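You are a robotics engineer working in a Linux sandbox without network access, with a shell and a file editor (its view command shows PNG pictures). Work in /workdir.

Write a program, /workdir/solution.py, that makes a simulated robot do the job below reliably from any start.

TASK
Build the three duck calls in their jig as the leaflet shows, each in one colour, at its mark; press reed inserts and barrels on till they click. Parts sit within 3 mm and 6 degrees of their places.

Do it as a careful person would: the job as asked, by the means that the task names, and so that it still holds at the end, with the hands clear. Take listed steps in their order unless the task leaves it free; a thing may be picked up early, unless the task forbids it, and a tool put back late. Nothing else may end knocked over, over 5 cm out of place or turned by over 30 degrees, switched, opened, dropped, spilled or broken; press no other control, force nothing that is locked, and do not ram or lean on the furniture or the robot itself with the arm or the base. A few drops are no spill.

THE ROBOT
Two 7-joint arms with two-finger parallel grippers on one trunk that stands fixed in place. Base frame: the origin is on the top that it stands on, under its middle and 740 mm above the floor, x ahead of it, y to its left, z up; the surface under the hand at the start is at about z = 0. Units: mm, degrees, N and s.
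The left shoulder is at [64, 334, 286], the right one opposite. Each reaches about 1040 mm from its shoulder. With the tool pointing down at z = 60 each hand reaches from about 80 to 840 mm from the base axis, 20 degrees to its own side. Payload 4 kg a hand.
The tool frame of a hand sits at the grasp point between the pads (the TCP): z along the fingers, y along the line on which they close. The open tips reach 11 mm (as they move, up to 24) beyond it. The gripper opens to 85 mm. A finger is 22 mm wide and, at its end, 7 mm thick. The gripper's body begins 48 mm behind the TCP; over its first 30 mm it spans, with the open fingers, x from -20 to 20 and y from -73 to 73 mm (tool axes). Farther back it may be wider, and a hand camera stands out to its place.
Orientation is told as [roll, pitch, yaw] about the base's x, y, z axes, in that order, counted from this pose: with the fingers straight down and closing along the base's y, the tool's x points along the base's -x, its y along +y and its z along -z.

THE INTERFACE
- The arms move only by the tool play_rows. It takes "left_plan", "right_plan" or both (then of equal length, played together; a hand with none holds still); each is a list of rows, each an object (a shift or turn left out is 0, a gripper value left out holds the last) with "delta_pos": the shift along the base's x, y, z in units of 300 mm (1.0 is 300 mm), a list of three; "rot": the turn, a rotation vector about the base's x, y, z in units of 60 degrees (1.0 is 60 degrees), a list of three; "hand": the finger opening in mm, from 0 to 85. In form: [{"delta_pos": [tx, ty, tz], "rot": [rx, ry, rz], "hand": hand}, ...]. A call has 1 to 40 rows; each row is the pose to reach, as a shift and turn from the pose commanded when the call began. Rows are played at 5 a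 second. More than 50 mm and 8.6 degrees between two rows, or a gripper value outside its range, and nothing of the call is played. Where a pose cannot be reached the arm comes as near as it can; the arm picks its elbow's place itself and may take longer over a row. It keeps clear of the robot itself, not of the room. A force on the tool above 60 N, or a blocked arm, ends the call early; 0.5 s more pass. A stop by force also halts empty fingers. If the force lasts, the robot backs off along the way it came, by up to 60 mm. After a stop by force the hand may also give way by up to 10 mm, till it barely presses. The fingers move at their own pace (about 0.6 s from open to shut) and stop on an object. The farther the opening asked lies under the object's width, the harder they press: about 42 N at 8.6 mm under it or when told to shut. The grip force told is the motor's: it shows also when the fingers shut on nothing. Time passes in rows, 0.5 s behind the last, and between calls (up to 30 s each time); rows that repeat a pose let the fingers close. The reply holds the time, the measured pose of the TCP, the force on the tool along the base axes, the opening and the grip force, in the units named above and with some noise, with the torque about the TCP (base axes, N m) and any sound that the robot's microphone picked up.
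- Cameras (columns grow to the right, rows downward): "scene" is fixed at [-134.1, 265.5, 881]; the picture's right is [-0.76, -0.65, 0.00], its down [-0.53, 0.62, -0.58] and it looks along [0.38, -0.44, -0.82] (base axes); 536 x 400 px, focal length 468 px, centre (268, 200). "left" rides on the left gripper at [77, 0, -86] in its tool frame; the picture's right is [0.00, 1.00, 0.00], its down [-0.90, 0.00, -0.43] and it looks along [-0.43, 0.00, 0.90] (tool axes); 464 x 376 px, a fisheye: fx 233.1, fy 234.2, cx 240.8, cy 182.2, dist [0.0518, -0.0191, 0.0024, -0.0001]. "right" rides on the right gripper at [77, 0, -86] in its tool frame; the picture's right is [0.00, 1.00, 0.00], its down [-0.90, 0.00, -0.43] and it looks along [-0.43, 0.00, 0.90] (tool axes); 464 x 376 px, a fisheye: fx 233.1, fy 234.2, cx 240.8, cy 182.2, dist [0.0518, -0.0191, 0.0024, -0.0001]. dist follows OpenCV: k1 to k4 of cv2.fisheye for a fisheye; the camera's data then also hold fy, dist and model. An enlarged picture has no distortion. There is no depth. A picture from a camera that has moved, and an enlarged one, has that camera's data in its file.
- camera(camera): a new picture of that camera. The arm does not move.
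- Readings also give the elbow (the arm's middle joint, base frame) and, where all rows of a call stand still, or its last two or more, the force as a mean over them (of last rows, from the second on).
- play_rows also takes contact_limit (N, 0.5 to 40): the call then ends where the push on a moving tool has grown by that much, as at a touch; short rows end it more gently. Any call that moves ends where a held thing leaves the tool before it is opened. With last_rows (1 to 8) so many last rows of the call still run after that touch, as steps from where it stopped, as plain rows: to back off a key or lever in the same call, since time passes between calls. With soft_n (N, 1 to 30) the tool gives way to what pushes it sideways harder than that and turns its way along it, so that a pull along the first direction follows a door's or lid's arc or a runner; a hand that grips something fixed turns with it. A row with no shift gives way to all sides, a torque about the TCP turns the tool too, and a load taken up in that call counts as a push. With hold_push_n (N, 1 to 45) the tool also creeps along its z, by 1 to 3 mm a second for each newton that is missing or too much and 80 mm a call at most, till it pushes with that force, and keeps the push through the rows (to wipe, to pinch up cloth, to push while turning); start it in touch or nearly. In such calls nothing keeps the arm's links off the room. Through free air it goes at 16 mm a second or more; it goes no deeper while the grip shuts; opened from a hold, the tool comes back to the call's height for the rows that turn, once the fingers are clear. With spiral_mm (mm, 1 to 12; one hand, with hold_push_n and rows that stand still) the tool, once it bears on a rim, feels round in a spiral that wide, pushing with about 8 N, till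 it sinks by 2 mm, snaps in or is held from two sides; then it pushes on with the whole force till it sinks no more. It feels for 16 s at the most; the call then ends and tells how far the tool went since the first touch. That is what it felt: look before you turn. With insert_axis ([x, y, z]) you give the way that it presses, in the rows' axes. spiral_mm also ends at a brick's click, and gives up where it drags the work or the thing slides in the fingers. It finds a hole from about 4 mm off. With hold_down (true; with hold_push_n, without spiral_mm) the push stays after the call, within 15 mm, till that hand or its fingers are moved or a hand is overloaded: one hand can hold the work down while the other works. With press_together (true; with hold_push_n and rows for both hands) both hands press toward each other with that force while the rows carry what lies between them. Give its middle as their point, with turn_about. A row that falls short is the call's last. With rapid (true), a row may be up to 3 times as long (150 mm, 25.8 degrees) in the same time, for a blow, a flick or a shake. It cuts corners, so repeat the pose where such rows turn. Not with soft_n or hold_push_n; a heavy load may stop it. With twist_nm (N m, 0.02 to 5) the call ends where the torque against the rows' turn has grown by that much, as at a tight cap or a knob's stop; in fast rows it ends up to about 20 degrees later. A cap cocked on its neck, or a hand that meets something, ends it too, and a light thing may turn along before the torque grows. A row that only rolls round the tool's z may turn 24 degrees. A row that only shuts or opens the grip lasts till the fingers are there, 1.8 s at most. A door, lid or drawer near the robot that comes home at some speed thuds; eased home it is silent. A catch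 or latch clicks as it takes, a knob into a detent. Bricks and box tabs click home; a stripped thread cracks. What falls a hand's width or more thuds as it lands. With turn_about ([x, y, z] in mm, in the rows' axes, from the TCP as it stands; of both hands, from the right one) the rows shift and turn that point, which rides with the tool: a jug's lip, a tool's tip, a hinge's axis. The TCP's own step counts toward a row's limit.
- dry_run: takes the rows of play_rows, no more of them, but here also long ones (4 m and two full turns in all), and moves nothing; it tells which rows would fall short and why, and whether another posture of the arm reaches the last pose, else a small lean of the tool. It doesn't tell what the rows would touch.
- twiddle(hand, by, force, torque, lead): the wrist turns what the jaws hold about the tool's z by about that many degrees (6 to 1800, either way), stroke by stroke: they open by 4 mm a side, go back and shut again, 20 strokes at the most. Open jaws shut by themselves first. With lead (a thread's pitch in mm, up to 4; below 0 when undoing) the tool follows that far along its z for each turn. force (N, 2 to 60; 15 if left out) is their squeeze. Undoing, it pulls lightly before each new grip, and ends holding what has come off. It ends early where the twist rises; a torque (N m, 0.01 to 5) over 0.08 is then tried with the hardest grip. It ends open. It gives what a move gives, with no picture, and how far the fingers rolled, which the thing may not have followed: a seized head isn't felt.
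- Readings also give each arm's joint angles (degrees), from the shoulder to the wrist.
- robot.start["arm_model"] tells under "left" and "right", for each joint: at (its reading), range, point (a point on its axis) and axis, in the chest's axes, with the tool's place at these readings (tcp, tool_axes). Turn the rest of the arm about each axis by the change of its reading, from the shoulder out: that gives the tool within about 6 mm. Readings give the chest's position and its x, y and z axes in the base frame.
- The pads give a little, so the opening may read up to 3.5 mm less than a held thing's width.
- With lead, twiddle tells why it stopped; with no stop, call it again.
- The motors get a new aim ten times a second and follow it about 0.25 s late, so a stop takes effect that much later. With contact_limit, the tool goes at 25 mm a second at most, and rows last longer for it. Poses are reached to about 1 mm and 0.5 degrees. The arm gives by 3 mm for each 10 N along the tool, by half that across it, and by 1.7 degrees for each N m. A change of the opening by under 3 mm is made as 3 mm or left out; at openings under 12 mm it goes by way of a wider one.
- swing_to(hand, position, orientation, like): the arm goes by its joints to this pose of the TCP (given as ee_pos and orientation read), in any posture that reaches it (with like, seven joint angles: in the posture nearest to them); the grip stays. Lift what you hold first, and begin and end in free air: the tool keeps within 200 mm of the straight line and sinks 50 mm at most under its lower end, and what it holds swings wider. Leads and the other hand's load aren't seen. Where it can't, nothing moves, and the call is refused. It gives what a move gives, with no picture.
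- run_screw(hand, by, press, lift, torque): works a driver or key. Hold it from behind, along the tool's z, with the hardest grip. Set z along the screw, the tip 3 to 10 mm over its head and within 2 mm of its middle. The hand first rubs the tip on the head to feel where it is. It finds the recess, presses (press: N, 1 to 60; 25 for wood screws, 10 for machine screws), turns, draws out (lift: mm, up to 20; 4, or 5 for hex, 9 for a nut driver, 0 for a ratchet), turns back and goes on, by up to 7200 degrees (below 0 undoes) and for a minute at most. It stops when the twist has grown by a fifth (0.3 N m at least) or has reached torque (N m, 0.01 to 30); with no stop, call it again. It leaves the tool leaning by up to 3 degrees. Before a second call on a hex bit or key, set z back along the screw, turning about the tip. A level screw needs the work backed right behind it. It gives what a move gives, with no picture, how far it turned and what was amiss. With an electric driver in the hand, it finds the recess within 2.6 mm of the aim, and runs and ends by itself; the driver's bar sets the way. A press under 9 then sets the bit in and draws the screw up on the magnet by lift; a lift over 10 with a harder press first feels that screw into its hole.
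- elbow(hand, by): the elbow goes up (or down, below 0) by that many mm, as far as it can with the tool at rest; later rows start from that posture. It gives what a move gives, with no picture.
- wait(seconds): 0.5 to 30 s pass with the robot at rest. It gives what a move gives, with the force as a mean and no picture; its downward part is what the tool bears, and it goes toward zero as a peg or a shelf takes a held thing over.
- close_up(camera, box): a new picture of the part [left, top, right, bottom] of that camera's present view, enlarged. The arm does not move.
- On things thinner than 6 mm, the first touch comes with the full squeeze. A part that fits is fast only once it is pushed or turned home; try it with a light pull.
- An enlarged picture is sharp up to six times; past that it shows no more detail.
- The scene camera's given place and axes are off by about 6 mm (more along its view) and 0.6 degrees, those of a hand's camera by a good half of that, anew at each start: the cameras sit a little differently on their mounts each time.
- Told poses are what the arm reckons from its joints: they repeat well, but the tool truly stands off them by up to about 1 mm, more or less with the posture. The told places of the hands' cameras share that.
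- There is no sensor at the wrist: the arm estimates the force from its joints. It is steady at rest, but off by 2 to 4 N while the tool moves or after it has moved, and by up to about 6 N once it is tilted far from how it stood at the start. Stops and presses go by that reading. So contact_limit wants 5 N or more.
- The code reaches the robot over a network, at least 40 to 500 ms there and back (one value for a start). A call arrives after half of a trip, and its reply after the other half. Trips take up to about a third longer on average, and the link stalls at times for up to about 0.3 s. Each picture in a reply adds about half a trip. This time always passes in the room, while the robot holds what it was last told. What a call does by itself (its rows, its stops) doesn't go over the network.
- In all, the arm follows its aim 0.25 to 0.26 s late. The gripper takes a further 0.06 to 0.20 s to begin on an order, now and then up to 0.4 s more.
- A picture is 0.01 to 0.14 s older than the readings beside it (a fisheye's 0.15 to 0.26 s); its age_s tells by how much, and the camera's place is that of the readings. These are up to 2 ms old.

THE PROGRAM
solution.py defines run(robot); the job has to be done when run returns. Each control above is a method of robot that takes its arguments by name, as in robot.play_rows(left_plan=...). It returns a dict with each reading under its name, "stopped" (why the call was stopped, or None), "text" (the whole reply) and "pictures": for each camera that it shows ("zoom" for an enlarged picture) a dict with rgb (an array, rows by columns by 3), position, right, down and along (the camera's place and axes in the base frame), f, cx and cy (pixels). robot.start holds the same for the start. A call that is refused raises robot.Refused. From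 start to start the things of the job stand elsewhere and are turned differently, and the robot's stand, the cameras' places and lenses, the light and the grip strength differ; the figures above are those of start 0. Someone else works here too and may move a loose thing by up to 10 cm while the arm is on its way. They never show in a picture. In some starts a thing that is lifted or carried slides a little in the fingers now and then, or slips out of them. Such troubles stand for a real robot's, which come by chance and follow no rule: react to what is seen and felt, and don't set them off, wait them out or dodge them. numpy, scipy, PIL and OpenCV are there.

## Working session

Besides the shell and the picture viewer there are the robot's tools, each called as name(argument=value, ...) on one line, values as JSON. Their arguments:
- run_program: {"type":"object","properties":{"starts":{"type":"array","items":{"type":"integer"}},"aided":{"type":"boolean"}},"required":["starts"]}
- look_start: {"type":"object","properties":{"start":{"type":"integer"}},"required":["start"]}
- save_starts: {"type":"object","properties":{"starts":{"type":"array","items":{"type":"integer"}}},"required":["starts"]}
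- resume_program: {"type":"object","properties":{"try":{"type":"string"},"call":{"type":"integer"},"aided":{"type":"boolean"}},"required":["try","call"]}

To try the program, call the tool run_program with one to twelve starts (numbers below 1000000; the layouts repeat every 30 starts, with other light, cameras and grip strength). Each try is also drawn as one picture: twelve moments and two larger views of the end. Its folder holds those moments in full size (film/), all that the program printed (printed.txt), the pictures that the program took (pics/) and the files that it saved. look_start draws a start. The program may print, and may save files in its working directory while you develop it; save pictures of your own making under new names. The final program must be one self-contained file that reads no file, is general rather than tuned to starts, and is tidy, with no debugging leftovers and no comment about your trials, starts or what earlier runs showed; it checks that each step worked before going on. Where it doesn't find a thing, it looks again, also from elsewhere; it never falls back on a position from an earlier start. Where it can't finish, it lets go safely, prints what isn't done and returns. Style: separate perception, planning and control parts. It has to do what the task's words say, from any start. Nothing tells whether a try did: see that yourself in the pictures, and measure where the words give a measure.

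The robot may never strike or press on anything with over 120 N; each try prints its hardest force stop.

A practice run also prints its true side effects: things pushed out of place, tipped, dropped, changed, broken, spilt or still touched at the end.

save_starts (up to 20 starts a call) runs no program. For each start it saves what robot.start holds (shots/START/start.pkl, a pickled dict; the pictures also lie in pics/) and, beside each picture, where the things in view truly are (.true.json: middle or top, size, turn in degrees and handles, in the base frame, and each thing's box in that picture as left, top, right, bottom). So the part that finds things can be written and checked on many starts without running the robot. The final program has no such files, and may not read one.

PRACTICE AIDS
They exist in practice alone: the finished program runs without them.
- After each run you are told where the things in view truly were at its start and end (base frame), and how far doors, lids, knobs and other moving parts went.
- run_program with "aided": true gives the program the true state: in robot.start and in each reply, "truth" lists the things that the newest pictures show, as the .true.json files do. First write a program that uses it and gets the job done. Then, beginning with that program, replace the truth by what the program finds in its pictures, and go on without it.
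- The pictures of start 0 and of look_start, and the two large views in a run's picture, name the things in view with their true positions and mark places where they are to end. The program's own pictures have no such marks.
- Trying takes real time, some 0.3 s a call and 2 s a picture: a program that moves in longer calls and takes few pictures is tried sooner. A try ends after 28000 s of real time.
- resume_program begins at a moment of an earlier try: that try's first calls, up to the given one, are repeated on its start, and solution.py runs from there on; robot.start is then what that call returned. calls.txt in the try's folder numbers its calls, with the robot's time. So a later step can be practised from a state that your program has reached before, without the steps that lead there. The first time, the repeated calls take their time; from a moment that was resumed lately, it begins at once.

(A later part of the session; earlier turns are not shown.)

```bash
cd /workdir; sed -n 380,735p src/d_perception.py
```

```text
    """
    spread = np.array([20, 20, 0.2, 0.15, 0.15, 3, 3, 3, 3, 0.4, 0.4, 0.4])
    fits = [fit([view], jig, (6, 6, 4, 0.5, 0.5, 1.2)) for view in views]
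    jig_matches, finger_matches = [matches[0] for _, share, matches in fits if share > 0.5], []
    if len(jig_matches) < 2:
        return None

    def unpacked(x):
        return jig.pose @ shift(x[:3]) @ twist(x[3:6]), shift(x[6:9]) @ twist(x[9:])

    def errors(x):
        pose, correction = unpacked(x)
        return np.concatenate([*(match.errors(pose, match.view.told @ correction) for match in jig_matches),
                               *(match.errors(fingers.pose, match.view.told @ correction) for match in finger_matches),
                               np.repeat(x / spread * 0.3, 25)])

    for slack in (2.0, 0.7, 0.3):
        solution = least_squares(errors, np.zeros(12), loss="soft_l1", f_scale=0.7)
        pose, camera.correction = unpacked(solution.x)
        _, share, finger_matches = fit([finger_view.unmasked()], fingers, (slack, slack, slack, 0, 0, 0), frame=fingers.pose)
        note("fingers", share, local(fingers.pose, origin(_)))
    note("calibrated", solution.x, origin(pose), heading(pose[:3, 0]), np.median(np.abs(solution.fun[:-300])))
    return pose if share > 0.35 and np.median(np.abs(solution.fun[:-300])) < 1.5 else None


def likeness(views, part, others):
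    """How well the colours that the views show on a part are those that it has there, from 0 to 1."""
    matches = [np.zeros(0)]
    for view, (patch, points) in itertools.product(views, part.shape.patches.items()):
        pixels = view.project(placed(part.pose, points[in_sight(view, part, points, others)]))
        tint = view.tint(part.colour if patch == "own" else patch)
        matches.append(view.read(tint, pixels)[view.read(view.filled, pixels) > 0])
    matches = np.concatenate(matches)
    return matches.sum() / 255 / (len(matches) + 2)


def table_spots(spacing):
    return lattice(np.arange(-220, 780, spacing), np.arange(-720, 720, spacing), (0,))


def stances(kind, lying):
    """The poses in which a part can rest on the table, with its middle over the origin."""
    if not lying:
        return np.eye(4)[None]
    height, tilt = kind.lying
    return shift(height * Z) @ turn(Z, np.arange(0, 360, 20.0)) @ turn(Y, tilt) @ shift(-kind.shape.middle)


def settled(part):
    """The pose of a part that rests on the table, and stands or lies over the same spot as this one."""
    height, tilt = part.kind.lying if part.lying else (part.shape.length / 2, 180 * part.upside_down)
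    axis = axis_of(part.pose)
    levelled = twist(unit(np.cross(Z, axis)) * (tilt - angle_between(axis, Z))) @ part.pose
    return moved_to(levelled, part.middle * (1, 1, 0) + height * Z) @ shift(-part.shape.middle)


def variants(part):
    """The poses of a part that fill about the same room: end for end, and turned about its axis."""
    pivot, either_way = shift(part.middle), part.kind is BARREL or part.lying and part.kind is not BAND
    ends = pivot @ turn(Z if part.lying else X, (0.0, 180.0) if either_way else (0.0,)) @ inverse(pivot) @ part.pose
    return (ends[:, None] @ turn(Z, np.arange(0, 360, 45.0) if part.kind.keyed else np.zeros(1))).reshape(-1, 4, 4)


def fit_part(views, part, others, slide, swivel, lift=0.0, tip=0.0):
    """Fit a part that may be off by these shifts and turns. Returns a score, from 0 to 2, and its pose."""
    roll = 3 * swivel * part.kind.keyed
    turns = (roll, tip, swivel) if part.lying else (tip, tip, roll)
    frame = shift(part.middle) @ turn(Z, heading(axis_of(part.pose)))
    pose, share, _ = fit(views, part, (slide, slide, lift, *turns), others, frame)
    return 1.5 * share + 0.5 * likeness(views, part.at(pose), others), pose


def stands_out(views, part, others):
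    """Whether a part fits its place better than those beside it, as it wouldn't along a mere straight edge."""
    steps = turn(Z, heading(axis_of(part.pose)) + np.arange(0, 360, 90.0))[:, :3, 0] * max(part.shape.length / 3, 16)
    here, *beside = (fit_part(views, part.at(shift(step) @ part.pose), others, 1, 2, 1)[0] for step in (0 * Z, *steps))
    note("  stands", here, np.array(beside))
    return max(beside) < 0.88 * here


def best_of(found):
    return max(found, key=lambda item: item[0], default=(0.0, None))


def best_order(scores):
    """The colours for three places, from a score for each place (rows) and colour (columns)."""
    order = max(itertools.permutations(range(3)), key=lambda order: scores[range(3), order].sum())
    return [COLOURS[i] for i in order]


class Scene:
    """What is known of the table."""

    def __init__(self):
        self.leaflet = self.jig = self.block = None
        self.parts = [Thing(f"{colour} {kind.name}", kind.shape, None, kind, colour)
                      for kind in KINDS for colour in (("brass",) * 3 if kind is BAND else COLOURS)]
        self.calls = {colour: [] for colour in COLOURS}
        self.sockets = {}
        self.leads = {}   # for a part's name, the place where it was last known to be
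        self.misses = []  # the names of parts, and places where they were looked for in vain

    @property
    def things(self):
        return [thing for thing in (self.leaflet, self.jig, self.block, *self.parts) if thing and thing.pose is not None]

    @property
    def loose(self):
        return [part for part in self.parts if not any(part in call for call in self.calls.values())]

    def around(self, thing):
        return [other for other in self.things if other is not thing]

    def home(self, kind, colour):
        return self.jig.pose @ shift((0, self.sockets[colour], kind.home))

    def find_leaflet(self, views):
        def white(poses, points, doubt):
            return showing(views, "white", placed(poses[:, None], points), doubt)

        def rating(poses):
            border = white(poses, LEAFLET.inside, 0.5) - white(poses, LEAFLET.outside, 0)
            return white(poses, LEAFLET.page[None], 1)[:, 0] * (border.mean(1) + border.min(1)) / 2

        spots = lattice(np.arange(250, 850, 12), np.arange(-500, 500, 16), (0,))
        seeds = (shift(spots)[:, None] @ turn(Z, np.arange(-32, 33, 4.0)) @ LEAFLET.STANCE).reshape(-1, 4, 4)
        for score, pose in search(rating, LEAFLET, seeds, (8, 2), keep=12)[:1]:
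            note("leaflet", score, origin(pose))
            if score > 0.27:
                self.leaflet = Thing("leaflet", LEAFLET, pose, berth=8)
                self.leaflet.pose = fit(views, self.leaflet, (5, 4, 0, 0, 0, 1.2), frame=shift(origin(pose)))[0]

    def find_jig(self, views):
        def rating(poses):
            marks = showing(clear, "any", placed(poses[:, None], MARKS))
            return rate(clear, JIG, "dark", poses) * (0.3 + 0.7 * marks.min(1))

        clear = [view.without(self.things) for view in views]
        seeds = seed_poses(clear, JIG, "dark", turn(Z, np.arange(0, 360, 12.0)), table_spots(12))
        candidates = [Thing("jig", JIG, pose) for _, pose in search(rating, JIG, seeds, (6, 4), keep=12)[:3]]
        shares = [edge_support(views, jig, (4, 4, 0, 0, 0, 1), self.things) for jig in candidates]
        note("jig", np.array(shares), [origin(jig.pose) for jig in candidates])
        if max(shares, default=0) > 0.6:
            self.jig = candidates[np.argmax(shares)]
            marks = placed(self.jig.pose, MARKS)
            self.sockets = dict(zip(best_order(np.transpose([showing(views, c, marks) for c in COLOURS])), SOCKETS))

    def colour_under(self, pose):
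        """The colour of the socket that a pose is over, or None."""
        return next((colour for colour in COLOURS if np.hypot(*origin(pose - self.home(BELL, colour))[:2]) < 8), None)

    def open_calls(self, part):
        """The colours of the calls whose next part this can be."""
        return [colour for colour, call in self.calls.items()
                if part.colour in (colour, "brass") and len(call) == KINDS.index(part.kind)]

    def place_of(self, part):
        """The colour of the call that a loose part stands on as its next part, however far from home; or None."""
        colour = self.colour_under(part.pose)
        return colour if part.upright and colour in self.open_calls(part) else None

    def is_home(self, part):
        colour = self.place_of(part)
        if colour is None or part.kind.clicks and not part.pressed:
            return False
        home = self.home(part.kind, colour)
        off, turned = origin(part.pose - home), np.abs(rotvec_between(home, part.pose)[2]) * part.kind.keyed
        note("home?", off, angle_between(axis_of(part.pose), Z), turned)
        return np.hypot(*off[:2]) < 4 and -4 < off[2] < 2.2 and angle_between(axis_of(part.pose), Z) < 4.5 and turned < 4

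    def adopt(self, part):
        """Count a part that is home as part of its call."""
        if self.is_home(part):
            colour = self.place_of(part)
            part.pose = self.home(part.kind, colour)
            self.calls[colour].append(part)

    def cleared(self, views, part=None):
        """The views without all that is known, but for one part, and could be taken for a part."""
        marks = [Thing("mark", MARK, self.jig.pose @ shift(y * Y)) for y in SOCKETS]
        known = [thing for thing in self.around(part) if thing.kind or thing is self.leaflet]
        return [view.without(known + marks) for view in views]

    def find_block(self, views):
        seeds = seed_poses(views, BLOCK, "pale", turn(Z, np.arange(0, 180, 12.0)), table_spots(8))
        score, pose = best_of(search(lambda poses: rate(views, BLOCK, "pale", poses), BLOCK, seeds, (4, 4)))
        note("block", score)
        self.block = Thing("reed block", BLOCK, pose) if score > 0.4 else None

    def read_block(self, views):
        """From close views of the block: which insert stands in each slot, and how it faces."""
        block, wanted = self.block, {part.colour: part for part in self.loose if part.kind is INSERT}
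        block.pose = fit(views, block, (3, 3, 0, 0, 0, 2), self.around(block))[0]
        slots = block.pose @ shift(np.outer(SLOTS, Y) + SLOT_FLOOR * Z)
        scores = np.transpose([showing(views, colour, placed(slots, COLLAR)) for colour in COLOURS])
        note("slots", scores.ravel())
        for slot, colour in zip(slots, best_order(scores)):
            if colour in wanted:
                part = wanted[colour]
                others, facings = self.around(part), variants(part.at(slot))
                score, pose = best_of(fit_part(views, part.at(facing), others, 0.8, 5) for facing in facings)
                square = min(facings[::4], key=lambda facing: abs(rotvec_between(facing, pose)[2]))
                note("slot", colour, score, origin(pose - slot), rotvec_between(square, pose)[2], heading(pose[:3, 0]))
                if score > SURE:
                    part.pose = moved_to(square, origin(pose)) if abs(rotvec_between(square, pose)[2]) < 12 else pose

    def find_parts(self, views):
        """Find anew the block, and the loose parts that stand or lie on the table as they do at first.

        The others are left without a pose.
        """
        for part in self.loose:
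            part.pose = None
        self.block = None
        clear, known, candidates = self.cleared(views), self.things, []
        self.find_block(clear)
        for part in {part.name: part for part in self.loose if part.kind is not INSERT}.values():
            lying = part.kind is BARREL
            seeds = seed_poses(clear, part.shape, part.colour, stances(part.kind, lying)[:9], table_spots(8 if lying else 5))
            seeds = seeds[self.jig.distance(placed(seeds, part.shape.middle[None])[:, 0] * (1, 1, 0)) > 8]
            found = search(lambda poses: rate(clear, part.shape, part.colour, poses), part.shape, seeds, (3, 7 * lying), keep=8)
            for score, rough in found[:4 if part.kind is BAND else 2]:
                spread = (2.5, 2.5, 0, 0, 0, 3 * lying)
                support, pose = best_of((edge_support(views, part.at(pose), spread, known), pose)
                                        for pose in variants(part.at(rough)))
                note(part.name, score, support, origin(pose))
                if score + support > 1.12:
                    candidates.append((score + support, part.at(fit(views, part.at(pose), spread, known)[0])))
        for _, found in sorted(candidates, key=lambda candidate: -candidate[0]):
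            part = next((part for part in self.loose if part.name == found.name and part.pose is None), None)
            if part and all(thing.distance(found.middle[None])[0] > 2 for thing in self.things):
                part.pose = found.pose

    def resting_poses(self, clear, part, spots, keep):
        """The best poses, by tint, of a part that stands or lies over the spots, on the table or on something."""
        low = np.concatenate([stances(part.kind, False), stances(part.kind, True)])
        tops = [thing.distance(spots + 10 * Z) < 20 for thing in (self.jig, self.block) if thing]
        seeds = np.concatenate([seed_poses(clear, part.shape, part.colour, low, spots),
                                seed_poses(clear, part.shape, part.colour, shift(21 * Z) @ low, spots[np.any(tops, axis=0)])])
        seeds = seeds[in_batches(lambda poses: self.jig.depth(placed(poses, part.shape.core)).max(1), seeds) < 6]
        upright = axis_of(seeds)[:, 2] > 0.7
        found = [item for group in (seeds[upright], seeds[~upright])
                 for item in search(lambda poses: rate(clear, part.shape, part.colour, poses), part.shape, group, (3, 7), keep)]
        return sorted(found, key=lambda item: -item[0])

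    def leaning_poses(self, clear, part, place):
        """The best poses, by tint, of a part that leans on something near a place."""
        shape = part.shape
        middles = place * (1, 1, 0) + lattice(*[np.arange(-9, 10, 4.5)] * 2, np.arange(shape.radius, 60, 6))
        attitudes = turn(Z, np.arange(0, 360, 15.0))[:, None] @ turn(Y, np.arange(15, 166, 15.0)) @ shift(-shape.middle)
        poses = (shift(middles)[:, None, None] @ attitudes).reshape(-1, 4, 4)
        lowest = placed(poses, shape.core)[..., 2].min(1)
        poses = poses[(lowest > 0) & (lowest < 30)]
        scores = in_batches(lambda poses: rate(clear, shape, part.colour, poses), poses)
        rising = axis_of(poses)[:, 2] > 0
        return [pose for half in (rising, ~rising) for pose in poses[half][np.argsort(-scores[half])[:3]]]

    def seated_poses(self, part):
        """The poses of a part on the calls that it may be on, from home upwards."""
        kind = part.kind
        rises = shift(np.outer(np.arange(0, min(kind.entry - kind.home, 30), 6), Z))
        return [pose for colour in self.open_calls(part) for pose in rises @ self.home(kind, colour)]

    def likely_places(self, views, part):
        """Where a part that has strayed is worth a close look, the likeliest place first.

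        The wide views show little on the jig, so it is always worth a look. Each look in vain counts against a place.
        """
        found = self.resting_poses(self.cleared(views, part), part, table_spots(7), 8)
        found += [(0.6 * likeness(views, part.at(pose), self.around(part)), pose) for pose in self.seated_poses(part)]
        hints = [(score, part.at(pose).middle) for score, pose in found]
        hints += [(0.3, place) for place in placed(self.jig.pose, JIG.QUARTERS)]
        hints += [(0.5, self.leads[part.name] * (1, 1, 0) + 30 * Z)] if part.name in self.leads else []
        scores, places = (np.array(column) for column in zip(*hints))
        for name, place in self.misses:
            scores = scores * np.where((name == part.name) & (np.linalg.norm(places - place, axis=1) < 40), 0.7, 1)
        best = best_apart(part.shape, shift(places), scores, 4, 35)
        note("likely", part.name, [(round(float(scores[i]), 2), places[i].round()) for i in best])
        return places[best]

    def intrudes(self, part, pose, depth):
        """Whether a part, if it lay at a pose, would reach so deep into something else."""
        core = placed(pose, part.shape.core)
        return part.at(pose).lying and any(thing.depth(core).max() > depth + thing.berth for thing in self.around(part))

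    def best_fit(self, views, part, rough):
        """The score and the pose of the best fit of a part that begins at one of some rough poses."""
        others = self.around(part)
        trials = [part.at(pose) for pose in rough for pose in variants(part.at(pose))]
        trials = sorted(trials, key=lambda trial: -likeness(views, trial, others))[:24]
        fits = sorted((fit_part(views, trial, others, 3, 6, 2.5, 3) for trial in trials), key=lambda item: -item[0])[:3]
        fits += [fit_part(views, part.at(pose), others, 3, 5, 5, 10) for _, pose in fits]
        note("  fits", np.array([f[0] for f in fits]))
        return best_of(fit_part(views, part.at(pose), others, 1, 2, 1, 2) for _, pose in fits if not self.intrudes(part, pose, 2))

    def examine(self, views, part, place):
        """Find a part, however it stands, lies or leans, in close views of a place. Returns whether it is there."""
        clear, spots = self.cleared(views, part), place * (1, 1, 0) + lattice(*[np.arange(-40, 41, 4)] * 2, (0,))
        found = self.resting_poses(clear, part, spots, 4)
        free = [(score, pose) for score, pose in found if not self.intrudes(part, pose, 5)]
        rough = [pose for score, pose in free[:6] if score > 0.5 * free[0][0]]
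        rough += [pose for pose in self.seated_poses(part) if np.hypot(*(origin(pose) - place)[:2]) < 30]
        score, pose = self.best_fit(views, part, rough)
        if score < SURE and best_of(found)[0] > 0.25:
            score, pose = self.best_fit(views, part, self.leaning_poses(clear, part, part.at(found[0][1]).middle))
        note("examine", part.name, np.array([f[0] for f in found[:4]]), score, pose is not None and (part.at(pose).middle, axis_of(pose), pose[:3, 0]))
        if score < SURE or not stands_out(views, part.at(pose), self.around(part)):
            self.misses.append((part.name, place))
            return False
        turned_over = part.kind is BAND and axis_of(pose)[2] < 0
        part.pose = pose @ shift(part.shape.length * Z) @ turn(X, 180) if turned_over else pose
        if np.abs(placed(settled(part), part.shape.core) - placed(part.pose, part.shape.core)).max() < 2.5:
            part.pose = settled(part)
        return True

    def find_near(self, view, part):
        """Look for a part close to where it was, and update its pose. Returns whether it shows there."""
        others, swivel = self.around(part), 2.5 if part.lying else 0.4
        seeds = shift(lattice(*[np.arange(-15, 16, 2.5)] * 2, (0,))) @ part.pose
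        found = search(lambda poses: rate([view], part.shape, part.colour, poses), part.shape, seeds, (1.5, 4 * part.lying), 2)
        rough = [part.pose, *(pose for _, pose in found)]
        score, pose = best_of(fit_part([view], part.at(pose), others, 2.5, swivel) for pose in rough)
        if part.kind is BARREL and part.lying:
            other_score, other_pose = fit_part([view], part.at(variants(part.at(pose))[1]), others, 2.5, swivel)
            note("other end", other_score)
            score, pose = best_of([(score, pose), (other_score - 0.1, other_pose)])
        note("near", part.name, score, origin(pose - part.pose), rotvec_between(part.pose, pose))
        part.pose = pose
        return score > LIKELY

    def seen_goal(self, view, goal):
        """Where one view shows a goal on the jig: over its socket, or over the bell that stands there."""
        jig = fit([view], self.jig, (1, 1, 0.5, 0, 0, 0.15), self.around(self.jig))[0]
        offset = origin(jig @ inverse(self.jig.pose) @ goal - goal)
        note("jig", offset)
        for bell in self.calls[self.colour_under(goal)][:1]:
            pose, share, _ = fit([view], bell.at(shift(offset) @ bell.pose), (0.5, 0.5, 0, 0, 0, 0), self.around(bell))
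            note("bell", share, origin(pose - bell.pose))
            if share > 0.3:
                offset = origin(pose - bell.pose)
        return shift(offset * (1, 1, 0)) @ goal

    def shows(self, view, part):
        """Whether a part shows where it is thought to be."""
        score, _ = fit_part([view], part, self.around(part), 1.5, 1.5, 1.5)
        note("done", score)
        return score > LIKELY

    def verify(self, views, part):
        """Measure a part of a call in close views; one that isn't home counts as loose again."""
        self.calls[self.colour_under(part.pose)].remove(part)
        for slack in (1, 0.4):
            score, part.pose = fit_part(views, part, self.around(part), 2 * slack, 2 * slack, 3 * slack, 2 * slack)
        note("verify", part.name, score)
        if score > LIKELY:
            self.adopt(part)
```

View /tmp/lastpics.png

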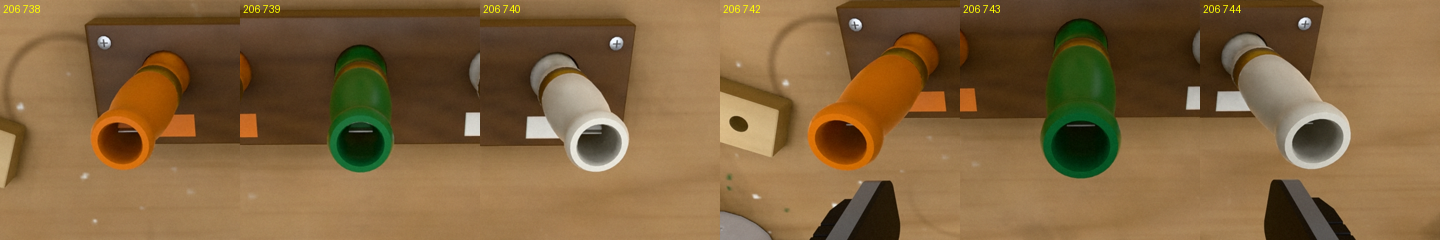

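```bash
cd /workdir; ls runs | tail -16; sed -n 595,665p runs/054_start205/calls.txt | cut -c1-260
```

```text
053_start198
053_start199
054_start200
054_start201
054_start202
054_start203
054_start204
054_start205
054_start206
054_start207
054_start208
054_start209
054_start210
054_start211
055_start205
056_start205
595 1141.4 s swing_to
596 1145.1 s swing_to
597 1148.8 s swing_to
598 1152.5 s swing_to
599 1153.9 s play_rows
600 1154.1 s close_up
601 1159.6 s swing_to
602 1164.4 s swing_to
603 1169.3 s swing_to
604 1172.3 s play_rows
605 1172.6 s close_up
606 1174.6 s play_rows
607 1177.0 s play_rows
608 1178.2 s play_rows
609 1179.8 s play_rows
610 1181.3 s play_rows
611 1182.7 s play_rows
612 1189.4 s play_rows
613 1190.7 s play_rows
614 1190.9 s close_up
615 1193.4 s play_rows
616 1194.5 s play_rows
617 1195.9 s play_rows
618 1199.2 s play_rows
619 1200.3 s play_rows
620 1201.5 s play_rows
621 1202.7 s play_rows
622 1204.8 s play_rows
623 1205.0 s close_up
624 1208.0 s play_rows
625 1209.2 s play_rows
626 1210.3 s play_rows
627 1213.7 s play_rows
628 1214.8 s play_rows
629 1216.0 s play_rows
630 1217.1 s play_rows
631 1218.2 s play_rows
632 1219.3 s play_rows
633 1220.5 s play_rows
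634 1221.6 s play_rows
635 1222.7 s play_rows
636 1223.8 s play_rows
637 1225.8 s play_rows
638 1226.9 s play_rows
639 1228.1 s play_rows
640 1232.3 s play_rows
641 1233.5 s play_rows
642 1234.6 s play_rows
643 1235.8 s play_rows
644 1237.7 s play_rows
645 1238.8 s play_rows
646 1240.0 s play_rows
647 1242.8 s play_rows
648 1243.9 s play_rows
649 1245.0 s play_rows
650 1247.2 s play_rows
651 1247.4 s close_up
652 1249.9 s play_rows
653 1251.0 s play_rows
654 1252.2 s play_rows
655 1256.9 s play_rows
656 1258.0 s play_rows
657 1259.2 s play_rows
658 1260.3 s play_rows
659 1261.5 s play_rows
660 1262.6 s play_rows
661 1263.7 s play_rows
662 1264.9 s play_rows
663 1266.0 s play_rows
664 1267.1 s play_rows
665 1268.2 s play_rows
```

```bash
cd /workdir; cat src/c_things.py | sed -n 1,317p
```

```text
# ======================================================================================
# Models: the things of the job
# ======================================================================================

COLOURS = ("orange", "green", "white")


def circle(centre, radius, count=40):
    """Points and tangents of a level circle."""
    a = np.linspace(0, 2 * np.pi, count, endpoint=False)
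    return centre + radius * np.c_[np.cos(a), np.sin(a), 0 * a], np.c_[-np.sin(a), np.cos(a), 0 * a]


def segment(start, end, count):
    """Points and tangents of a straight edge, without its very ends."""
    start, span = np.asarray(start, float), np.subtract(end, start)
    return start + np.linspace(0.08, 0.92, count)[:, None] * span, np.tile(unit(span), (count, 1))


def rectangle(low, high, z, spacing):
    corners = np.array([(low[0], low[1], z), (high[0], low[1], z), (high[0], high[1], z), (low[0], high[1], z)])
    return [segment(a, b, int(np.linalg.norm(b - a) / spacing) + 2) for a, b in zip(corners, np.roll(corners, -1, 0))]


def joined(edges):
    return tuple(np.vstack(part) for part in zip(*edges))


def lattice(xs, ys, zs):
    return np.stack(np.meshgrid(xs, ys, zs, indexing="ij"), -1).reshape(-1, 3).astype(float)


class Lathe:
    """A body that is round about its z axis, from an outline of (radius, z).

    rims are its sharp circles, cores are circles that show its colour from any side, and
    its sides are round up to round_to.
    """

    def __init__(self, outline, rims, cores, round_to=np.inf):
        self.radii, self.heights = np.array(outline, float).T
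        self.radius, self.length = self.radii.max(), self.heights.max()
        self.middle = self.length / 2 * Z
        self.corners = lattice(*[(-self.radius, self.radius)] * 2, (0, self.length))
        self.hull = np.vstack([circle(z * Z, r, 12)[0] for r, z in outline])
        self.rims = joined([circle(z * Z, r) for r, z in rims])
        self.core = np.vstack([circle(z * Z, r, 8)[0] for r, z in cores])
        self.patches = {"own": np.vstack([circle(z * Z, self.radius_at(z), 10)[0] for _, z in cores])}
        z = np.arange(0.75, min(self.length, round_to), 1.0)
        r, slope = self.radius_at(z), (self.radius_at(z + 0.3) - self.radius_at(z - 0.3)) / 0.6
        self.sides = np.c_[r, z, slope][np.abs(slope) < 0.6].T

    def radius_at(self, z):
        return np.interp(z, self.heights, self.radii)

    def distance(self, points):
        return cylinder_distance(points, self.radius, self.length)

    def depth(self, points):
        """Roughly how far the points lie inside the body."""
        z = points[..., 2]
        return np.minimum(self.radius_at(z) - np.hypot(points[..., 0], points[..., 1]), np.minimum(z, self.length - z))

    def edges(self, eye):
        """Points and tangents of the rims, and of the sides where the eye's rays graze them."""
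        r, z, slope = self.sides
        cosine = (r + slope * (eye[2] - z)) / (np.hypot(eye[0], eye[1]) + 1e-6)
        r, z, slope, cosine = (v[np.abs(cosine) < 0.9] for v in (r, z, slope, cosine))
        edges = [self.rims]
        for sign in (-1, 1):
            a = np.arctan2(eye[1], eye[0]) + sign * np.arccos(cosine)
            radial = np.c_[np.cos(a), np.sin(a), 0 * a]
            edges.append((r[:, None] * radial + z[:, None] * Z, unit(slope[:, None] * radial + Z)))
        return joined(edges)

    def surround(self, poses, eye, margin=3.5):
        """For each pose, four groups of points that are seen just outside the body."""
        axis = axis_of(poses)
        sight = unit(eye - placed(poses, self.middle[None])[:, 0])
        side = unit(np.cross(axis, sight) + 1e-6 * poses[:, :3, 0])
        onward, front = np.cross(sight, side), np.cross(side, axis)
        front = front * np.where((front * onward).sum(-1, keepdims=True) < 0, -1, 1)
        t, a = np.linspace(0, 1, 5)[:, None, None], np.radians(np.linspace(30, 150, 5))[:, None, None]
        groups = [t * self.length * axis + sign * (self.radius + margin) * side for sign in (-1, 1)]
        groups += [z * axis + np.cos(a) * (self.radius + margin) * side
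                   + sign * np.sin(a) * (self.radius * front + margin * onward)
                   for z, sign in ((0, -1), (self.length, 1))]
        return origin(poses)[:, None, None] + np.moveaxis(np.array(groups), 2, 0)


class ReedInsert(Lathe):
    """A round stem and collar under a half-round tone board. The reed and the cork face -x."""
    CORK = ((-5.4, -5.2, 28), (-1.4, 5.2, 40.8))

    def __init__(self):
        super().__init__(outline=[(4.7, 0), (6.2, 2.5), (6.2, 22), (8, 22), (8, 28), (7.4, 28), (7.4, 60), (5, 70)],
                         rims=[(4.7, 0), (8, 22), (8, 28)],
                         cores=[(3.5, 4), (3.5, 11), (3.5, 18), (5, 25), (3, 40), (3, 56)], round_to=60)
        arc, tangents = (v[:12] @ turn(Z, 82.5)[:3, :3] * (4.3, 5, 1) for v in circle(0, 1, 24))
        lines = [(arc + (1.6, 0, 70), unit(tangents)), segment((1.6, -5, 70), (1.6, 5, 70), 14),
                 segment((-1, -6, 68), (-1, 6, 68), 20),
                 *rectangle(*self.CORK, 40.8, 1), segment((-5.4, -5, 28), (-5.4, 5, 28), 8)]
        for side in (-1, 1):
            lines += [segment((0, 7.4 * side, 28), (0, 7.4 * side, 60), 16),
                      segment((0, 7.4 * side, 60), (1.6, 5 * side, 70), 10),
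                      segment((-5.4, 5.2 * side, 28), (-5.4, 5.2 * side, 40.8), 10),
                      segment((-1, 6.2 * side, 41), (-1, 6.2 * side, 68), 16)]
        self.lines = joined(lines)
        a, z = np.meshgrid(np.radians(np.linspace(-70, 70, 5)), (32, 38, 44, 50, 56))
        self.patches = {
            "own": np.vstack([np.c_[7.4 * np.cos(a.ravel()), 7.4 * np.sin(a.ravel()), z.ravel()],
                              *(circle(z * Z, 6.2, 8)[0] for z in (6, 12, 18))]),
            "reed": lattice((-1,), (-3.5, 0, 3.5), (47, 52, 57, 62)),
            "cork": np.vstack([lattice((-5.4,), (-3, 0, 3), (31, 34, 37)), lattice((-3.5,), (-3, 0, 3), (40.8,)),
                               lattice((-3.5,), (-5.2, 5.2), (31, 34, 37))])}

    def depth(self, points):
        board = np.minimum(super().depth(points), np.maximum(points[..., 0], 28 - points[..., 2]))
        return np.maximum(board, -box_distance(points, *self.CORK))

    def edges(self, eye):
        points, tangents = super().edges(eye)
        round_side = (points[:, 2] <= 28) | (points[:, 0] > 1)
        return joined([(points[round_side], tangents[round_side]), self.lines])


class Box:
    def __init__(self, low, high):
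        self.low, self.high = np.array(low, float), np.array(high, float)
        self.corners = lattice(*zip(low, high))
        self.hull = lattice(*np.linspace(low, high, 8).T)
        self.middle = (self.low + self.high) / 2

    def distance(self, points):
        return box_distance(points, self.low, self.high)

    def depth(self, points):
        return np.minimum(points - self.low, self.high - points).min(-1)


class Slab(Box):
    """A box with points of its colour, groups of points around it, and the lines on its top."""

    def __init__(self, low, high, core, around, lines=()):
        super().__init__(low, high)
        self.core, self.around, self.lines = core, np.array(around, float), list(lines)
        self.middle = core.mean(0)

    def edges(self, eye):
        """The lines on its top, and the top's borders where they stand against the table."""
        borders = [(p, t) for p, t in rectangle(self.low, self.high, self.high[2], 6) if np.cross(t[0], Z) @ (eye - p[0]) < 0]
        return joined(self.lines + borders)

    def surround(self, poses, _eye):
        return placed(poses, self.around.reshape(-1, 3)).reshape(len(poses), *self.around.shape)


class Jig(Slab):
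    """A board with three sockets, each behind its colour mark."""
    SOCKET_RADIUS, SOCKET_FLOOR = 16.4, 8.0
    QUARTERS = lattice((-8,), (-110, -38, 38, 110), (35,))

    def __init__(self):
        super().__init__((-49.6, -134.6, 0), (33.6, 134.6, 22),
                         core=lattice((-42, -20, 5, 26), (-127, -55, -30, 30, 55, 127), (22,)),
                         around=frame_around((-66, -150), (50, 150), 11),
                         lines=[line for y in SOCKETS for line in (circle((0, y, 22), self.SOCKET_RADIUS, 48),
                                                                   *rectangle((-44, y - 17), (-28, y + 17), 22, 3))])

    def depth(self, points):
        aside = np.hypot(points[..., 0], np.abs(points[..., 1, None] - SOCKETS).min(-1))
        return np.minimum(super().depth(points), np.maximum(aside - self.SOCKET_RADIUS, self.SOCKET_FLOOR - points[..., 2]))


class Leaflet(Box):
    """The standing leaflet, in the frame of its leaning front page, with four stretches of its border.

    It is taken to fill the wedge between that page and its foot.
    """
    STANCE = turn(Y, 27.5)
    TOP, HEEL = np.array([0, 0, 299.0]), np.array([172, 0, 89.0])

    def __init__(self):
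        super().__init__((0, -210, 0), (self.HEEL[0], 210, self.TOP[2]))
        self.back = unit(np.cross(self.HEEL - self.TOP, Y))
        self.hull = np.vstack([lattice((0,), np.linspace(-210, 210, 8), (0,)) + t * end
                               for end in (self.TOP, self.HEEL) for t in np.linspace(0, 1, 8)])
        self.page = lattice((0,), np.linspace(-200, 200, 9), (10, 80, 150, 220, 285))
        half = np.linspace(0, 190, 6)
        self.inside = np.array([stretch for side in (-1, 1) for stretch in (
            lattice((0,), side * half, (7,)), lattice((0,), (side * 203,), np.linspace(7, 150, 6)))])
        self.outside = np.array([stretch for side in (-1, 1) for stretch in (
            lattice((-8,), side * half, (-4,)), lattice((-14, 0), (side * 222,), (0, 15, 30)))])

    def distance(self, points):
        return np.maximum(super().distance(points), (points - self.TOP) @ self.back)

    def depth(self, points):
        return -self.distance(points)

    def edges(self, _eye):
        return joined([segment((0, -210, 1), (0, 210, 1), 60), *(segment((0, y, 0), (0, y, 299), 30) for y in (-210, 210))])


class FingerFaces(Box):
    """The faces of the shut fingers that the hand's camera sees, in the tool frame."""

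    def __init__(self):
        super().__init__((10, -5.7, -13), (11, 5.7, 21))

    def edges(self, _eye):
        return joined([line for side in (-1, 1) for line in (
            *(segment((11, y * side, -13), (11, y * side, 21), 24) for y in (0.77, 5.7)),
            *(segment((11, 1.2 * side, z), (11, 5.4 * side, z), 24) for z in (-13, 21)))])


def frame_around(low, high, z):
    return [segment(p[0], p[-1], 6)[0] for p, _ in rectangle(low, high, z, 50)]


@dataclass(frozen=True)
class Hold:
    """A place to take a part."""
    floor: float    # the pads stay at least this far from its foot
    width: float
    opening: float  # of the fingers on the way to it and away from it


@dataclass(frozen=True)
class Kind:
    """One sort of part. Heights are those of its foot, the end that points down in the call."""
    name: str
    shape: Lathe
    holds: tuple         # the first is for putting it on, the others only for getting it out of a tight spot
    entry: float         # height at which it first meets the jig or the call
    home: float          # height at which it ends
    lying: tuple         # on its side: the height of its middle, and its axis' angle from upright
    ledges: tuple = ()   # heights at which it can come to rest on the way down
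    tight: float = 0.0   # the last stretch of its way, where it has to be pressed till it clicks
    keyed: bool = False  # it has to face one way

    @property
    def clicks(self):
        return self.tight > 0


BELL = Kind("bell", Lathe(
    outline=[(15.6, 0), (15.8, 2), (15.8, 16), (13.9, 22), (12.6, 28), (13, 34), (15, 40), (16, 47), (16, 48), (13, 48),
             (13, 55), (9.8, 55), (9.8, 72), (8.7, 74)],
    rims=[(15.6, 0), (16, 48), (13, 55), (8.7, 74), (7, 74)],
    cores=[(12, 5), (9, 18), (9, 32), (12, 44), (6.5, 58), (6, 69)]),
    holds=(Hold(58.4, 19.4, 40), Hold(0, 31.4, 45)), entry=22, home=8, lying=(15.9, 90), ledges=(8, 22))
BAND = Kind("band", Lathe(
    outline=[(15.8, 0), (15.8, 14)], rims=[(15.8, 0), (15.8, 14), (14.2, 14)], cores=[(15, 3), (15, 7), (15, 11)]),
    holds=(Hold(2.4, 31.4, 45),), entry=82, home=56, lying=(15.8, 90), ledges=(56, 63, 82))
INSERT = Kind("insert", ReedInsert(), holds=(Hold(24.5, 15.5, 26), Hold(12, 14.2, 24), Hold(54, 14.2, 24)),
              entry=82, home=60, lying=(7.6, 93), ledges=(82,), tight=11, keyed=True)
BARREL = Kind("barrel", Lathe(
    outline=[(12.7, 0), (13.5, 0.7), (13.4, 7.5), (16, 7.5), (16.5, 14), (16.7, 20), (16.8, 26), (16.7, 32), (16.3, 38),
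             (15.9, 44), (15.1, 50), (14.4, 56), (13.8, 62), (13.4, 67), (13.9, 71), (15.4, 75), (15.9, 79),
             (15.4, 82), (14.3, 85)],
    rims=[(10.7, 0), (12.7, 0), (16, 7.5), (11, 85), (14.3, 85)],
    cores=[(10, 4), (13, 14), (13, 28), (12, 44), (10, 62), (12, 80)]),
    holds=(Hold(17, 33.3, 46), Hold(2, 33, 46), Hold(64, 31.5, 46)), entry=131, home=62.5, lying=(16.3, 92),
    ledges=(82, 88, 102, 130), tight=15)
KINDS = (BELL, BAND, INSERT, BARREL)

# The jig, with its sockets and colour marks, and the block that holds the inserts, each in its own frame.
SOCKETS = (85.0, 0.0, -85.0)
MARK = Box((-44, -17, 21), (-28, 17, 22))
MARKS = np.array([lattice((-40, -32), (y - 12, y, y + 12), (22,)) for y in SOCKETS])
JIG = Jig()
SLOTS = (-48.0, 0.0, 48.0)
SLOT_FLOOR = 4.0
COLLAR = np.vstack([circle(19 * Z, 4, 8)[0], circle(24 * Z, 5.5, 8)[0]])  # of an insert, just above its slot
BLOCK = Slab((-22.5, -75, 0), (22.5, 75, 20),
             core=lattice((-17, 0, 17), (-70, -24, 24, 70), (20,)), around=frame_around((-28, -80), (28, 80), 20))
FINGER_FACES = FingerFaces()
LEAFLET = Leaflet()


@dataclass(eq=False)
class Thing:
    name: str
    shape: object
    pose: np.ndarray
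    kind: Kind = None
    colour: str = None
    berth: float = 0.0     # room to keep around it
    pressed: bool = False  # it has clicked, or has been pressed as hard as it may be

    def at(self, pose):
        return replace(self, pose=pose)

    @property
    def upright(self):
        return axis_of(self.pose)[2] > 0.7

    @property
    def upside_down(self):
        return axis_of(self.pose)[2] < -0.7

    @property
    def lying(self):
        return not (self.upright or self.upside_down)

    @property
    def middle(self):
        return placed(self.pose, self.shape.middle[None])[0]

    def distance(self, points):
        return self.shape.distance(local(self.pose, points)) - self.berth

    def depth(self, points):
        return self.shape.depth(local(self.pose, points))
```

```bash
cd /workdir; cat src/f_hand.py src/b_robot.py; cat dev/t63.py dev/t64.py dev/mkresume.py dev/callpics.py src/build.sh
```

```text
# ======================================================================================
# Control: one hand
# ======================================================================================

GIVE = 0.3  # mm for each newton of push


class Trouble(Exception):
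    """A step didn't work."""


class Link:
    """The robot, with its newest readings."""

    def __init__(self, robot):
        self.robot = robot
        self.readings = robot.start
        self.clicked = False

    def call(self, control, **arguments):
        try:
            reply = getattr(self.robot, control)(**arguments)
        except self.robot.Refused as refusal:
            raise Trouble(f"{control} was refused: {refusal}") from refusal
        if "left_ee_pos" in reply:
            self.readings = reply
        self.clicked |= "snap" in str(reply.get("heard"))
        if reply.get("heard") or reply.get("stopped"): note("  heard", self.readings["clock"], reply.get("heard"), str(reply.get("stopped"))[:110])
        return reply


class Hand:
    def __init__(self, side, link):
        self.side, self.link = side, link
        self.unloaded = np.zeros(3)

    def reading(self, name):
        return np.array(self.link.readings[f"{self.side}_{name}"], float)

    @property
    def pose(self):
        return tool_pose(self.reading("ee_pos"), *self.reading("orientation"))

    @property
    def posture(self):
        return self.reading("joint angles")

    @property
    def opening(self):
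        return float(self.reading("grip_width"))

    @property
    def force(self):
        return self.reading("wrist_force")

    @property
    def push(self):
        """The force on the tool since the last tare."""
        return self.force - self.unloaded

    def tare(self):
        self.unloaded = self.force

    def play(self, poses, opening=None, **options):
        start = self.pose
        rows = [{"delta_pos": ((origin(pose) - origin(start)) / 300).tolist(),
                 "rot": (rotvec_between(start, pose) / 60).tolist()} for pose in poses]
        if opening is not None:
            rows = [{**row, "hand": float(opening)} for row in rows]
        return self.link.call("play_rows", **{f"{self.side}_plan": rows}, **options)

    def rows_through(self, waypoints, step):
        poses = [self.pose]
        for goal in waypoints:
            last = poses[-1]
            count = int(max(np.linalg.norm(origin(goal) - origin(last)) / step,
                            np.linalg.norm(rotvec_between(last, goal)) / 7)) + 1
            poses += [blend(last, goal, (i + 1) / count) for i in range(count)]
        return poses[1:]

    def move(self, *waypoints, step=35.0, rest=1, opening=None, **options):
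        """Go through the waypoints; returns the reply of the last call, which tells of a stop."""
        poses = self.rows_through(waypoints, step) + [waypoints[-1]] * rest
        for first in range(0, len(poses), 40):
            reply = self.play(poses[first:first + 40], opening, **options)
            if reply["stopped"]:
                break
        return reply

    def go(self, *waypoints, **options):
        """A move through free air that has to arrive."""
        reply = self.move(*waypoints, **options)
        miss = np.linalg.norm(origin(self.pose) - origin(waypoints[-1]))
        if reply["stopped"] or miss > 12:
            raise Trouble(f"the {self.side} hand ended {miss:.0f} mm short: {reply['stopped']}")

    def nudge(self, by):
        self.play([shift(by) @ self.pose] * 2)

    def set_fingers(self, opening):
        return self.play([self.pose] * 3, opening)

    def swing(self, pose, posture):
        reply = self.link.call("swing_to", hand=self.side, position=origin(pose).tolist(),
                               orientation=tool_angles(pose).tolist(), like=np.asarray(posture).tolist())
        if reply["stopped"]:
            raise Trouble(f"the {self.side} arm's swing was stopped: {reply['stopped']}")

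    def zoom(self, box):
        return self.link.call("close_up", camera=self.side, box=[int(v) for v in box])["pictures"]["zoom"]


# ======================================================================================
# Models: the robot
# ======================================================================================

SIDES = ("left", "right")
PAD_HALF_WIDTH = 11.0
# The mast between the arms, as rods (start, end, radius).
MAST = (((0, 0, -50), (0, 0, 10), 50), ((0, 0, 0), (0, 0, 110), 32), ((-100, 0, 108), (50, 0, 108), 38),
        ((0, 0, 120), (-160, 0, 720), 22), ((-160, 0, 720), (-110, 0, 840), 70))
# Palm, wrist and camera, as spheres (x, y, z, radius) in the tool frame.
BEHIND_FINGERS = np.array([
    (0, -16, -70, 23), (0, 16, -70, 23), (0, 0, -110, 42), (0, 0, -150, 42), (0, 0, -190, 42),
    (0, 0, -230, 44), (0, 0, -270, 50), (77, 0, -103, 22), (52, 0, -118, 12), (-42, 0, -107, 24),
    (56, -30, -156, 23), (56, 0, -156, 23), (56, 30, -156, 23)], float)


def fingertip(opening):
    """How far beyond the TCP the fingers end."""
    swing = np.arcsin((opening / 2 - 4.8) / 57.1)
    return 23.7 - 52.3 * (1 - np.cos(swing))


def hand_spheres(opening):
    """The hand as spheres (x, y, z, radius) in the tool frame."""
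    tip, half = fingertip(opening), opening / 2
    pad = [(x, half + 3.5, tip - back, 4) for x in (-7, 0, 7) for back in (4, 13, 22, 31)]
    bracket = [(x, half + 8, tip - 10.5, 4.6) for x in (-3, 3)] + [(0, half + 7, tip - back, 6.5) for back in (17, 28)]
    knuckle = np.array([0, half + 11, tip - 48, 14])
    crank = np.array([0, 47 + 0.07 * opening, -58 - 0.26 * opening, 15])
    links = [(knuckle + crank) / 2, (0, half + 24, tip - 60, 9), (0, half / 2 + 10, -52, 19)]
    finger = np.vstack([pad, bracket, knuckle, crank, links])
    return np.vstack([finger, finger * (1, -1, 1, 1), BEHIND_FINGERS])


def rod_spheres(rods):
    """Centres and radii of spheres along rods (start, end, radius)."""
    rows = [(*np.add(start, t * np.subtract(end, start)), radius) for start, end, radius in rods
            for t in np.linspace(0, 1, int(1.5 * np.linalg.norm(np.subtract(end, start)) / radius) + 2)]
    return np.array(rows)[:, :3], np.array(rows)[:, 3]


class ArmModel:
    """Kinematics of one arm, for stacks of postures."""

    def __init__(self, side, start):
        told = start["arm_model"][side]
        self.side = side
        self.outward = 1.0 if side == "left" else -1.0
        self.limits = np.array(told["range"], float)
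        self.points = np.array(told["point"], float) + start["chest position"]
        self.axes = unit(np.array(told["axis"], float))
        self.tool = pose_from(np.add(told["tcp"], start["chest position"]), told["tool_axes"])
        self.points, self.axes, self.tool = self.chain(-np.array(told["at"], float))
        self.shoulder = self.points[1]
        self.upper, self.fore, self.hand = np.diff([*self.points[[1, 3, 5], 2], self.tool[2, 3]])

    def chain(self, q):
        """The joints' points and axes, and the tool's pose."""
        pose = np.tile(np.eye(4), q.shape[:-1] + (1, 1))
        points, axes = [], []
        for i, (point, axis) in enumerate(zip(self.points, self.axes)):
            points.append(pose[..., :3, :3] @ point + origin(pose))
            axes.append(pose[..., :3, :3] @ axis)
            joint = turn(axis, q[..., i])
            joint[..., :3, 3] = point - joint[..., :3, :3] @ point
            pose = pose @ joint
        return np.stack(points, -2), np.stack(axes, -2), pose @ self.tool

    def pose(self, q):
        return self.chain(q)[2]

    def wrist(self, pose):
        """From the shoulder to the wrist."""
        return origin(pose) - self.hand * axis_of(pose) - self.shoulder

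    def raised(self, pose, z):
        """The pose at another height, drawn towards the shoulder where the arm would be nearly stretched."""
        pose = at_height(pose, z)
        out, up = self.wrist(pose) * (1, 1, 0), self.wrist(pose)[..., 2]
        excess = np.linalg.norm(out, axis=-1) - np.sqrt(np.maximum((0.91 * (self.upper + self.fore)) ** 2 - up ** 2, 0))
        return shift(-np.maximum(excess, 0)[..., None] * unit(out)) @ pose

    def follow(self, q, goal, rounds=2):
        """The smallest change of the joints that brings the tool to a nearby goal, as rows do it."""
        for _ in range(rounds):
            points, axes, pose = self.chain(q)
            columns = np.concatenate([np.cross(axes, origin(pose)[..., None, :] - points) / 1000, axes], -1)
            error = np.concatenate([(origin(goal) - origin(pose)) / 1000, np.radians(rotvec_between(pose, goal))], -1)
            gram = np.swapaxes(columns, -1, -2) @ columns + 1e-4 * np.eye(6)
            q = q + np.degrees(columns @ np.linalg.solve(gram, error[..., None]))[..., 0]
        return q

    def track(self, q, path):
        """The postures along paths (paths, steps, 4, 4) that begin at the postures q."""
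        postures = []
        for step in range(path.shape[1]):
            q = self.follow(q, path[:, step])
            postures.append(q)
        return np.stack(postures, 1)

    def solve(self, goal, swivel):
        """The elbow-up posture that reaches each goal with the elbow swung aside by swivel."""
        upper, fore, wrist = self.upper, self.fore, self.wrist(goal)
        reach = np.clip(np.linalg.norm(wrist, axis=-1, keepdims=True), upper - fore + 1, upper + fore - 1)
        ahead = unit(wrist)
        aside = unit(np.cross(Z, ahead))
        along = (upper ** 2 - fore ** 2 + reach ** 2) / (2 * reach)
        angle = np.radians(swivel)[..., None]
        raised = np.cos(angle) * np.cross(ahead, aside) + np.sin(angle) * aside
        elbow = along * ahead + np.sqrt(upper ** 2 - along ** 2) * raised
        frame, q = np.tile(np.eye(4), goal.shape[:-2] + (1, 1)), []
        for link, near in ((elbow, heading(wrist)), (wrist - elbow, None), (axis_of(goal), None)):
            link = np.einsum("...ji,...j->...i", frame[..., :3, :3], link)
            spin, bend = heading(link), angle_between(link, Z)
            if near is not None:
                back = np.abs(wrap(spin - near)) > 100
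                spin, bend = wrap(spin + 180 * back), np.where(back, -bend, bend)
            frame = frame @ turn(Z, spin) @ turn(Y, bend)
            q += [spin, bend]
        q.append(heading((inverse(frame) @ goal @ inverse(self.tool))[..., :3, 0]))
        q = np.stack(q, -1) * np.sign(self.axes.sum(1))
        return wrap(self.follow(q, goal, rounds=3))

    def slack(self, q):
        """Degrees left before the nearest joint limit."""
        return np.minimum(q - self.limits[:, 0], self.limits[:, 1] - q).min(-1)

    def link_spheres(self, q):
        """Centres and radii of spheres that cover the upper arm and the forearm."""
        points = self.chain(q)[0]
        shoulder, elbow, wrist = (points[..., i, None, :] for i in (1, 3, 5))
        upper = shoulder + np.linspace(0, 1, 8)[:, None] * (elbow - shoulder)
        fore = elbow + np.linspace(0, 1, 7)[1:, None] * (wrist - elbow)
        return np.concatenate([upper, fore], -2), np.array([72, 62, 54, 52, 52, 54, 60, 68, 56, 50, 48, 48, 52, 58.0])

    def rods(self, q):
        """The whole arm as rods (start, end, radius), its fixed foot first."""
        points, _, pose = self.chain(q)
        foot = self.points[0] * (1, 1, 0)
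        return [(foot, foot + self.shoulder[2] * Z, 50), (points[1] - 10 * Z, points[1] + 10 * Z, 70),
                (points[1], points[3], 62), (points[3], points[5], 60), (points[5], origin(pose) - 60 * axis_of(pose), 90)]
import glob,re,collections
rows=[]
for f in sorted(glob.glob('/workdir/runs/0[345]*/notes.txt')):
    cur=None
    for l in open(f):
        if l.startswith('=='):
            cur=dict(run=f.split('/')[3],kind=l.split()[2],act=l.split()[5],sw=[],low=[],pr=[],pic=[],held=[]); rows.append(cur)
        elif cur is None: continue
        elif l.startswith('swing'): cur['sw'].append([float(v) for v in l.split()[1:]])
        elif l.startswith('held'): cur['held'].append(l.strip())
        elif l.startswith('lowered'): cur['low'].append(float(l.split('[')[1].split(']')[0].split()[2]))
        elif l.startswith('pressed'): cur['pr'].append((float(l.split('[')[1].split(']')[0].split()[2]),l.split()[-1]))
        elif l.startswith('pic') and ' hover ' in l: cur['pic'].append(int(l.split()[1]))
if __name__=='__main__':
  for k in ('bell','band','insert','barrel'):
    R=[r for r in rows if r['kind']==k and r['act']=='put_on' and r['sw']]
    print(k,len(R),'lowerings',sorted(collections.Counter(len(r['low']) for r in R).items()))
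  R=[r for r in rows if r['kind']=='barrel' and r['act']=='put_on' and r['sw']]
  import numpy as np
  a=np.array([r['sw'][0] for r in R]); print('angle pct',np.percentile(a[:,2],[50,75,90,95,98]).round(1))
  for r in R:
    if len(r['low'])!=1 or r['sw'][0][2]>5: print(r['run'],r['pic'],r['sw'],r['pr'][:4])
exec(open('/workdir/dev/lab.py').read())
from PIL import Image
R=Run('055_start205'); st,_=pickle.load(open('/workdir/runs/056_start205/state.pkl','rb'))
T0=tool_pose(st['left_ee_pos'],*st['left_orientation']); print(origin(T0),tool_angles(T0),st['left_grip_width'])
cam=R.cams['left']
def pic(n):
    j=json.load(open(f'/workdir/runs/054_start205/pics/{n}_zoom.json')); j['rgb']=np.array(Image.open(f'/workdir/runs/054_start205/pics/{n}_zoom.png').convert('RGB')); return j
p0=pic(667); part0=shift((308,-65.3,176))
for n in (667,677,705):
    p=pic(n); d=shift(np.subtract(p['position'],p0['position'])); T=d@T0
    v=View(cam,T,[p],spheres_of(R.arms,st))
    part=Thing('green barrel',BARREL.shape,d@part0,BARREL,'green')
    r=fit_held(v,part,T,st['left_grip_width'],False); print(n,None if r is None else origin(r-part.pose))
"""mkresume.py RUN PIC: dev solution.py that continues the job with the scene logged at that picture"""
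exec(open('/workdir/dev/lab.py').read())
import base64,zlib,subprocess
R=Run(sys.argv[1]); i=int(sys.argv[2]); e=R.log[i]
st={k:v for k,v in R.start.items() if k not in ('truth','text')}
st['pictures']={k:{**p,'rgb':np.zeros_like(p['rgb'])} for k,p in st['pictures'].items()}
blob=base64.b85encode(zlib.compress(pickle.dumps((st,{k:e[k] for k in ('things','parts','calls','sockets')},{h:(c.table,c.correction) for h,c in R.cams.items()})))).decode()
subprocess.run(['sh','/workdir/src/build.sh',sys.argv[3] if len(sys.argv)>3 else ''])
open('/workdir/solution.py','a').write(f'''
import base64, zlib
ST, E, CAMS = pickle.loads(zlib.decompress(base64.b85decode({blob!r})))
def _run(robot):
    class P:
        start = ST; Refused = robot.Refused
        def __getattr__(s, k): return getattr(robot, k)
    J = Job(P()); S = J.scene; J.rig.link.call('wait', seconds=0.5)
    for h, c in J.rig.cameras.items(): c.table, c.correction = CAMS[h]
    T = dict(E['things']); S.leaflet = Thing('leaflet', LEAFLET, T['leaflet'], berth=8); S.jig = Thing('jig', JIG, T['jig']); S.sockets = E['sockets']
    for p, (pose, pr) in zip(S.parts, E['parts']): p.pose, p.pressed = pose, pr
    S.calls = {{c: [S.parts[k] for k in v] for c, v in E['calls'].items()}}; J.stocktaker.calibrated = True
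    J.rig.park()
    for kind in KINDS:
        if J.waiting(kind): J.stage(kind)
    J.rig.park(); print({{c: len(v) for c, v in S.calls.items()}})
def run(robot):
    global RANDOM
    RANDOM = np.random.default_rng(1)
    try: _run(robot)
    except Exception: note(traceback.format_exc()); print(traceback.format_exc()[-200:])
    pickle.dump((ST, LOG), open('log.pkl', 'wb'))
''')
"""callpics.py RUN WIDTH NCOL CALL...: sheet of the close-ups taken at these calls"""
import sys,glob,os
from PIL import Image, ImageDraw
run,w,nc=sys.argv[1],int(sys.argv[2]),int(sys.argv[3])
L=[l.split() for l in open(f'/workdir/runs/{run}/calls.txt')]
cs=[(int(l[0]),l[1]) for l in L if l[3]=='close_up']
fs=sorted(glob.glob(f'/workdir/runs/{run}/pics/*_zoom.png'),key=lambda f:int(os.path.basename(f).split('_')[0]))
assert len(fs)==len(cs),(len(fs),len(cs))
m={c:(t,f) for (c,t),f in zip(cs,fs)}
want=list(map(int,sys.argv[4:])); out=Image.new('RGB',(w*nc,w*((len(want)+nc-1)//nc)))
for k,c in enumerate(want):
    im=Image.open(m[c][1]).convert('RGB').resize((w,w)); ImageDraw.Draw(im).text((3,3),f'{c} t={m[c][0]}',fill=(255,255,0)); out.paste(im,(w*(k%nc),w*(k//nc)))
out.save('/tmp/callpics.png')
cd /workdir/src; cat [a-g]_*.py ../dev/footer.py > ../solution.py; echo "$1" >> ../solution.py; python3 -m py_compile ../solution.py; python3 -m pyflakes ../solution.py 2>/dev/null | head
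```

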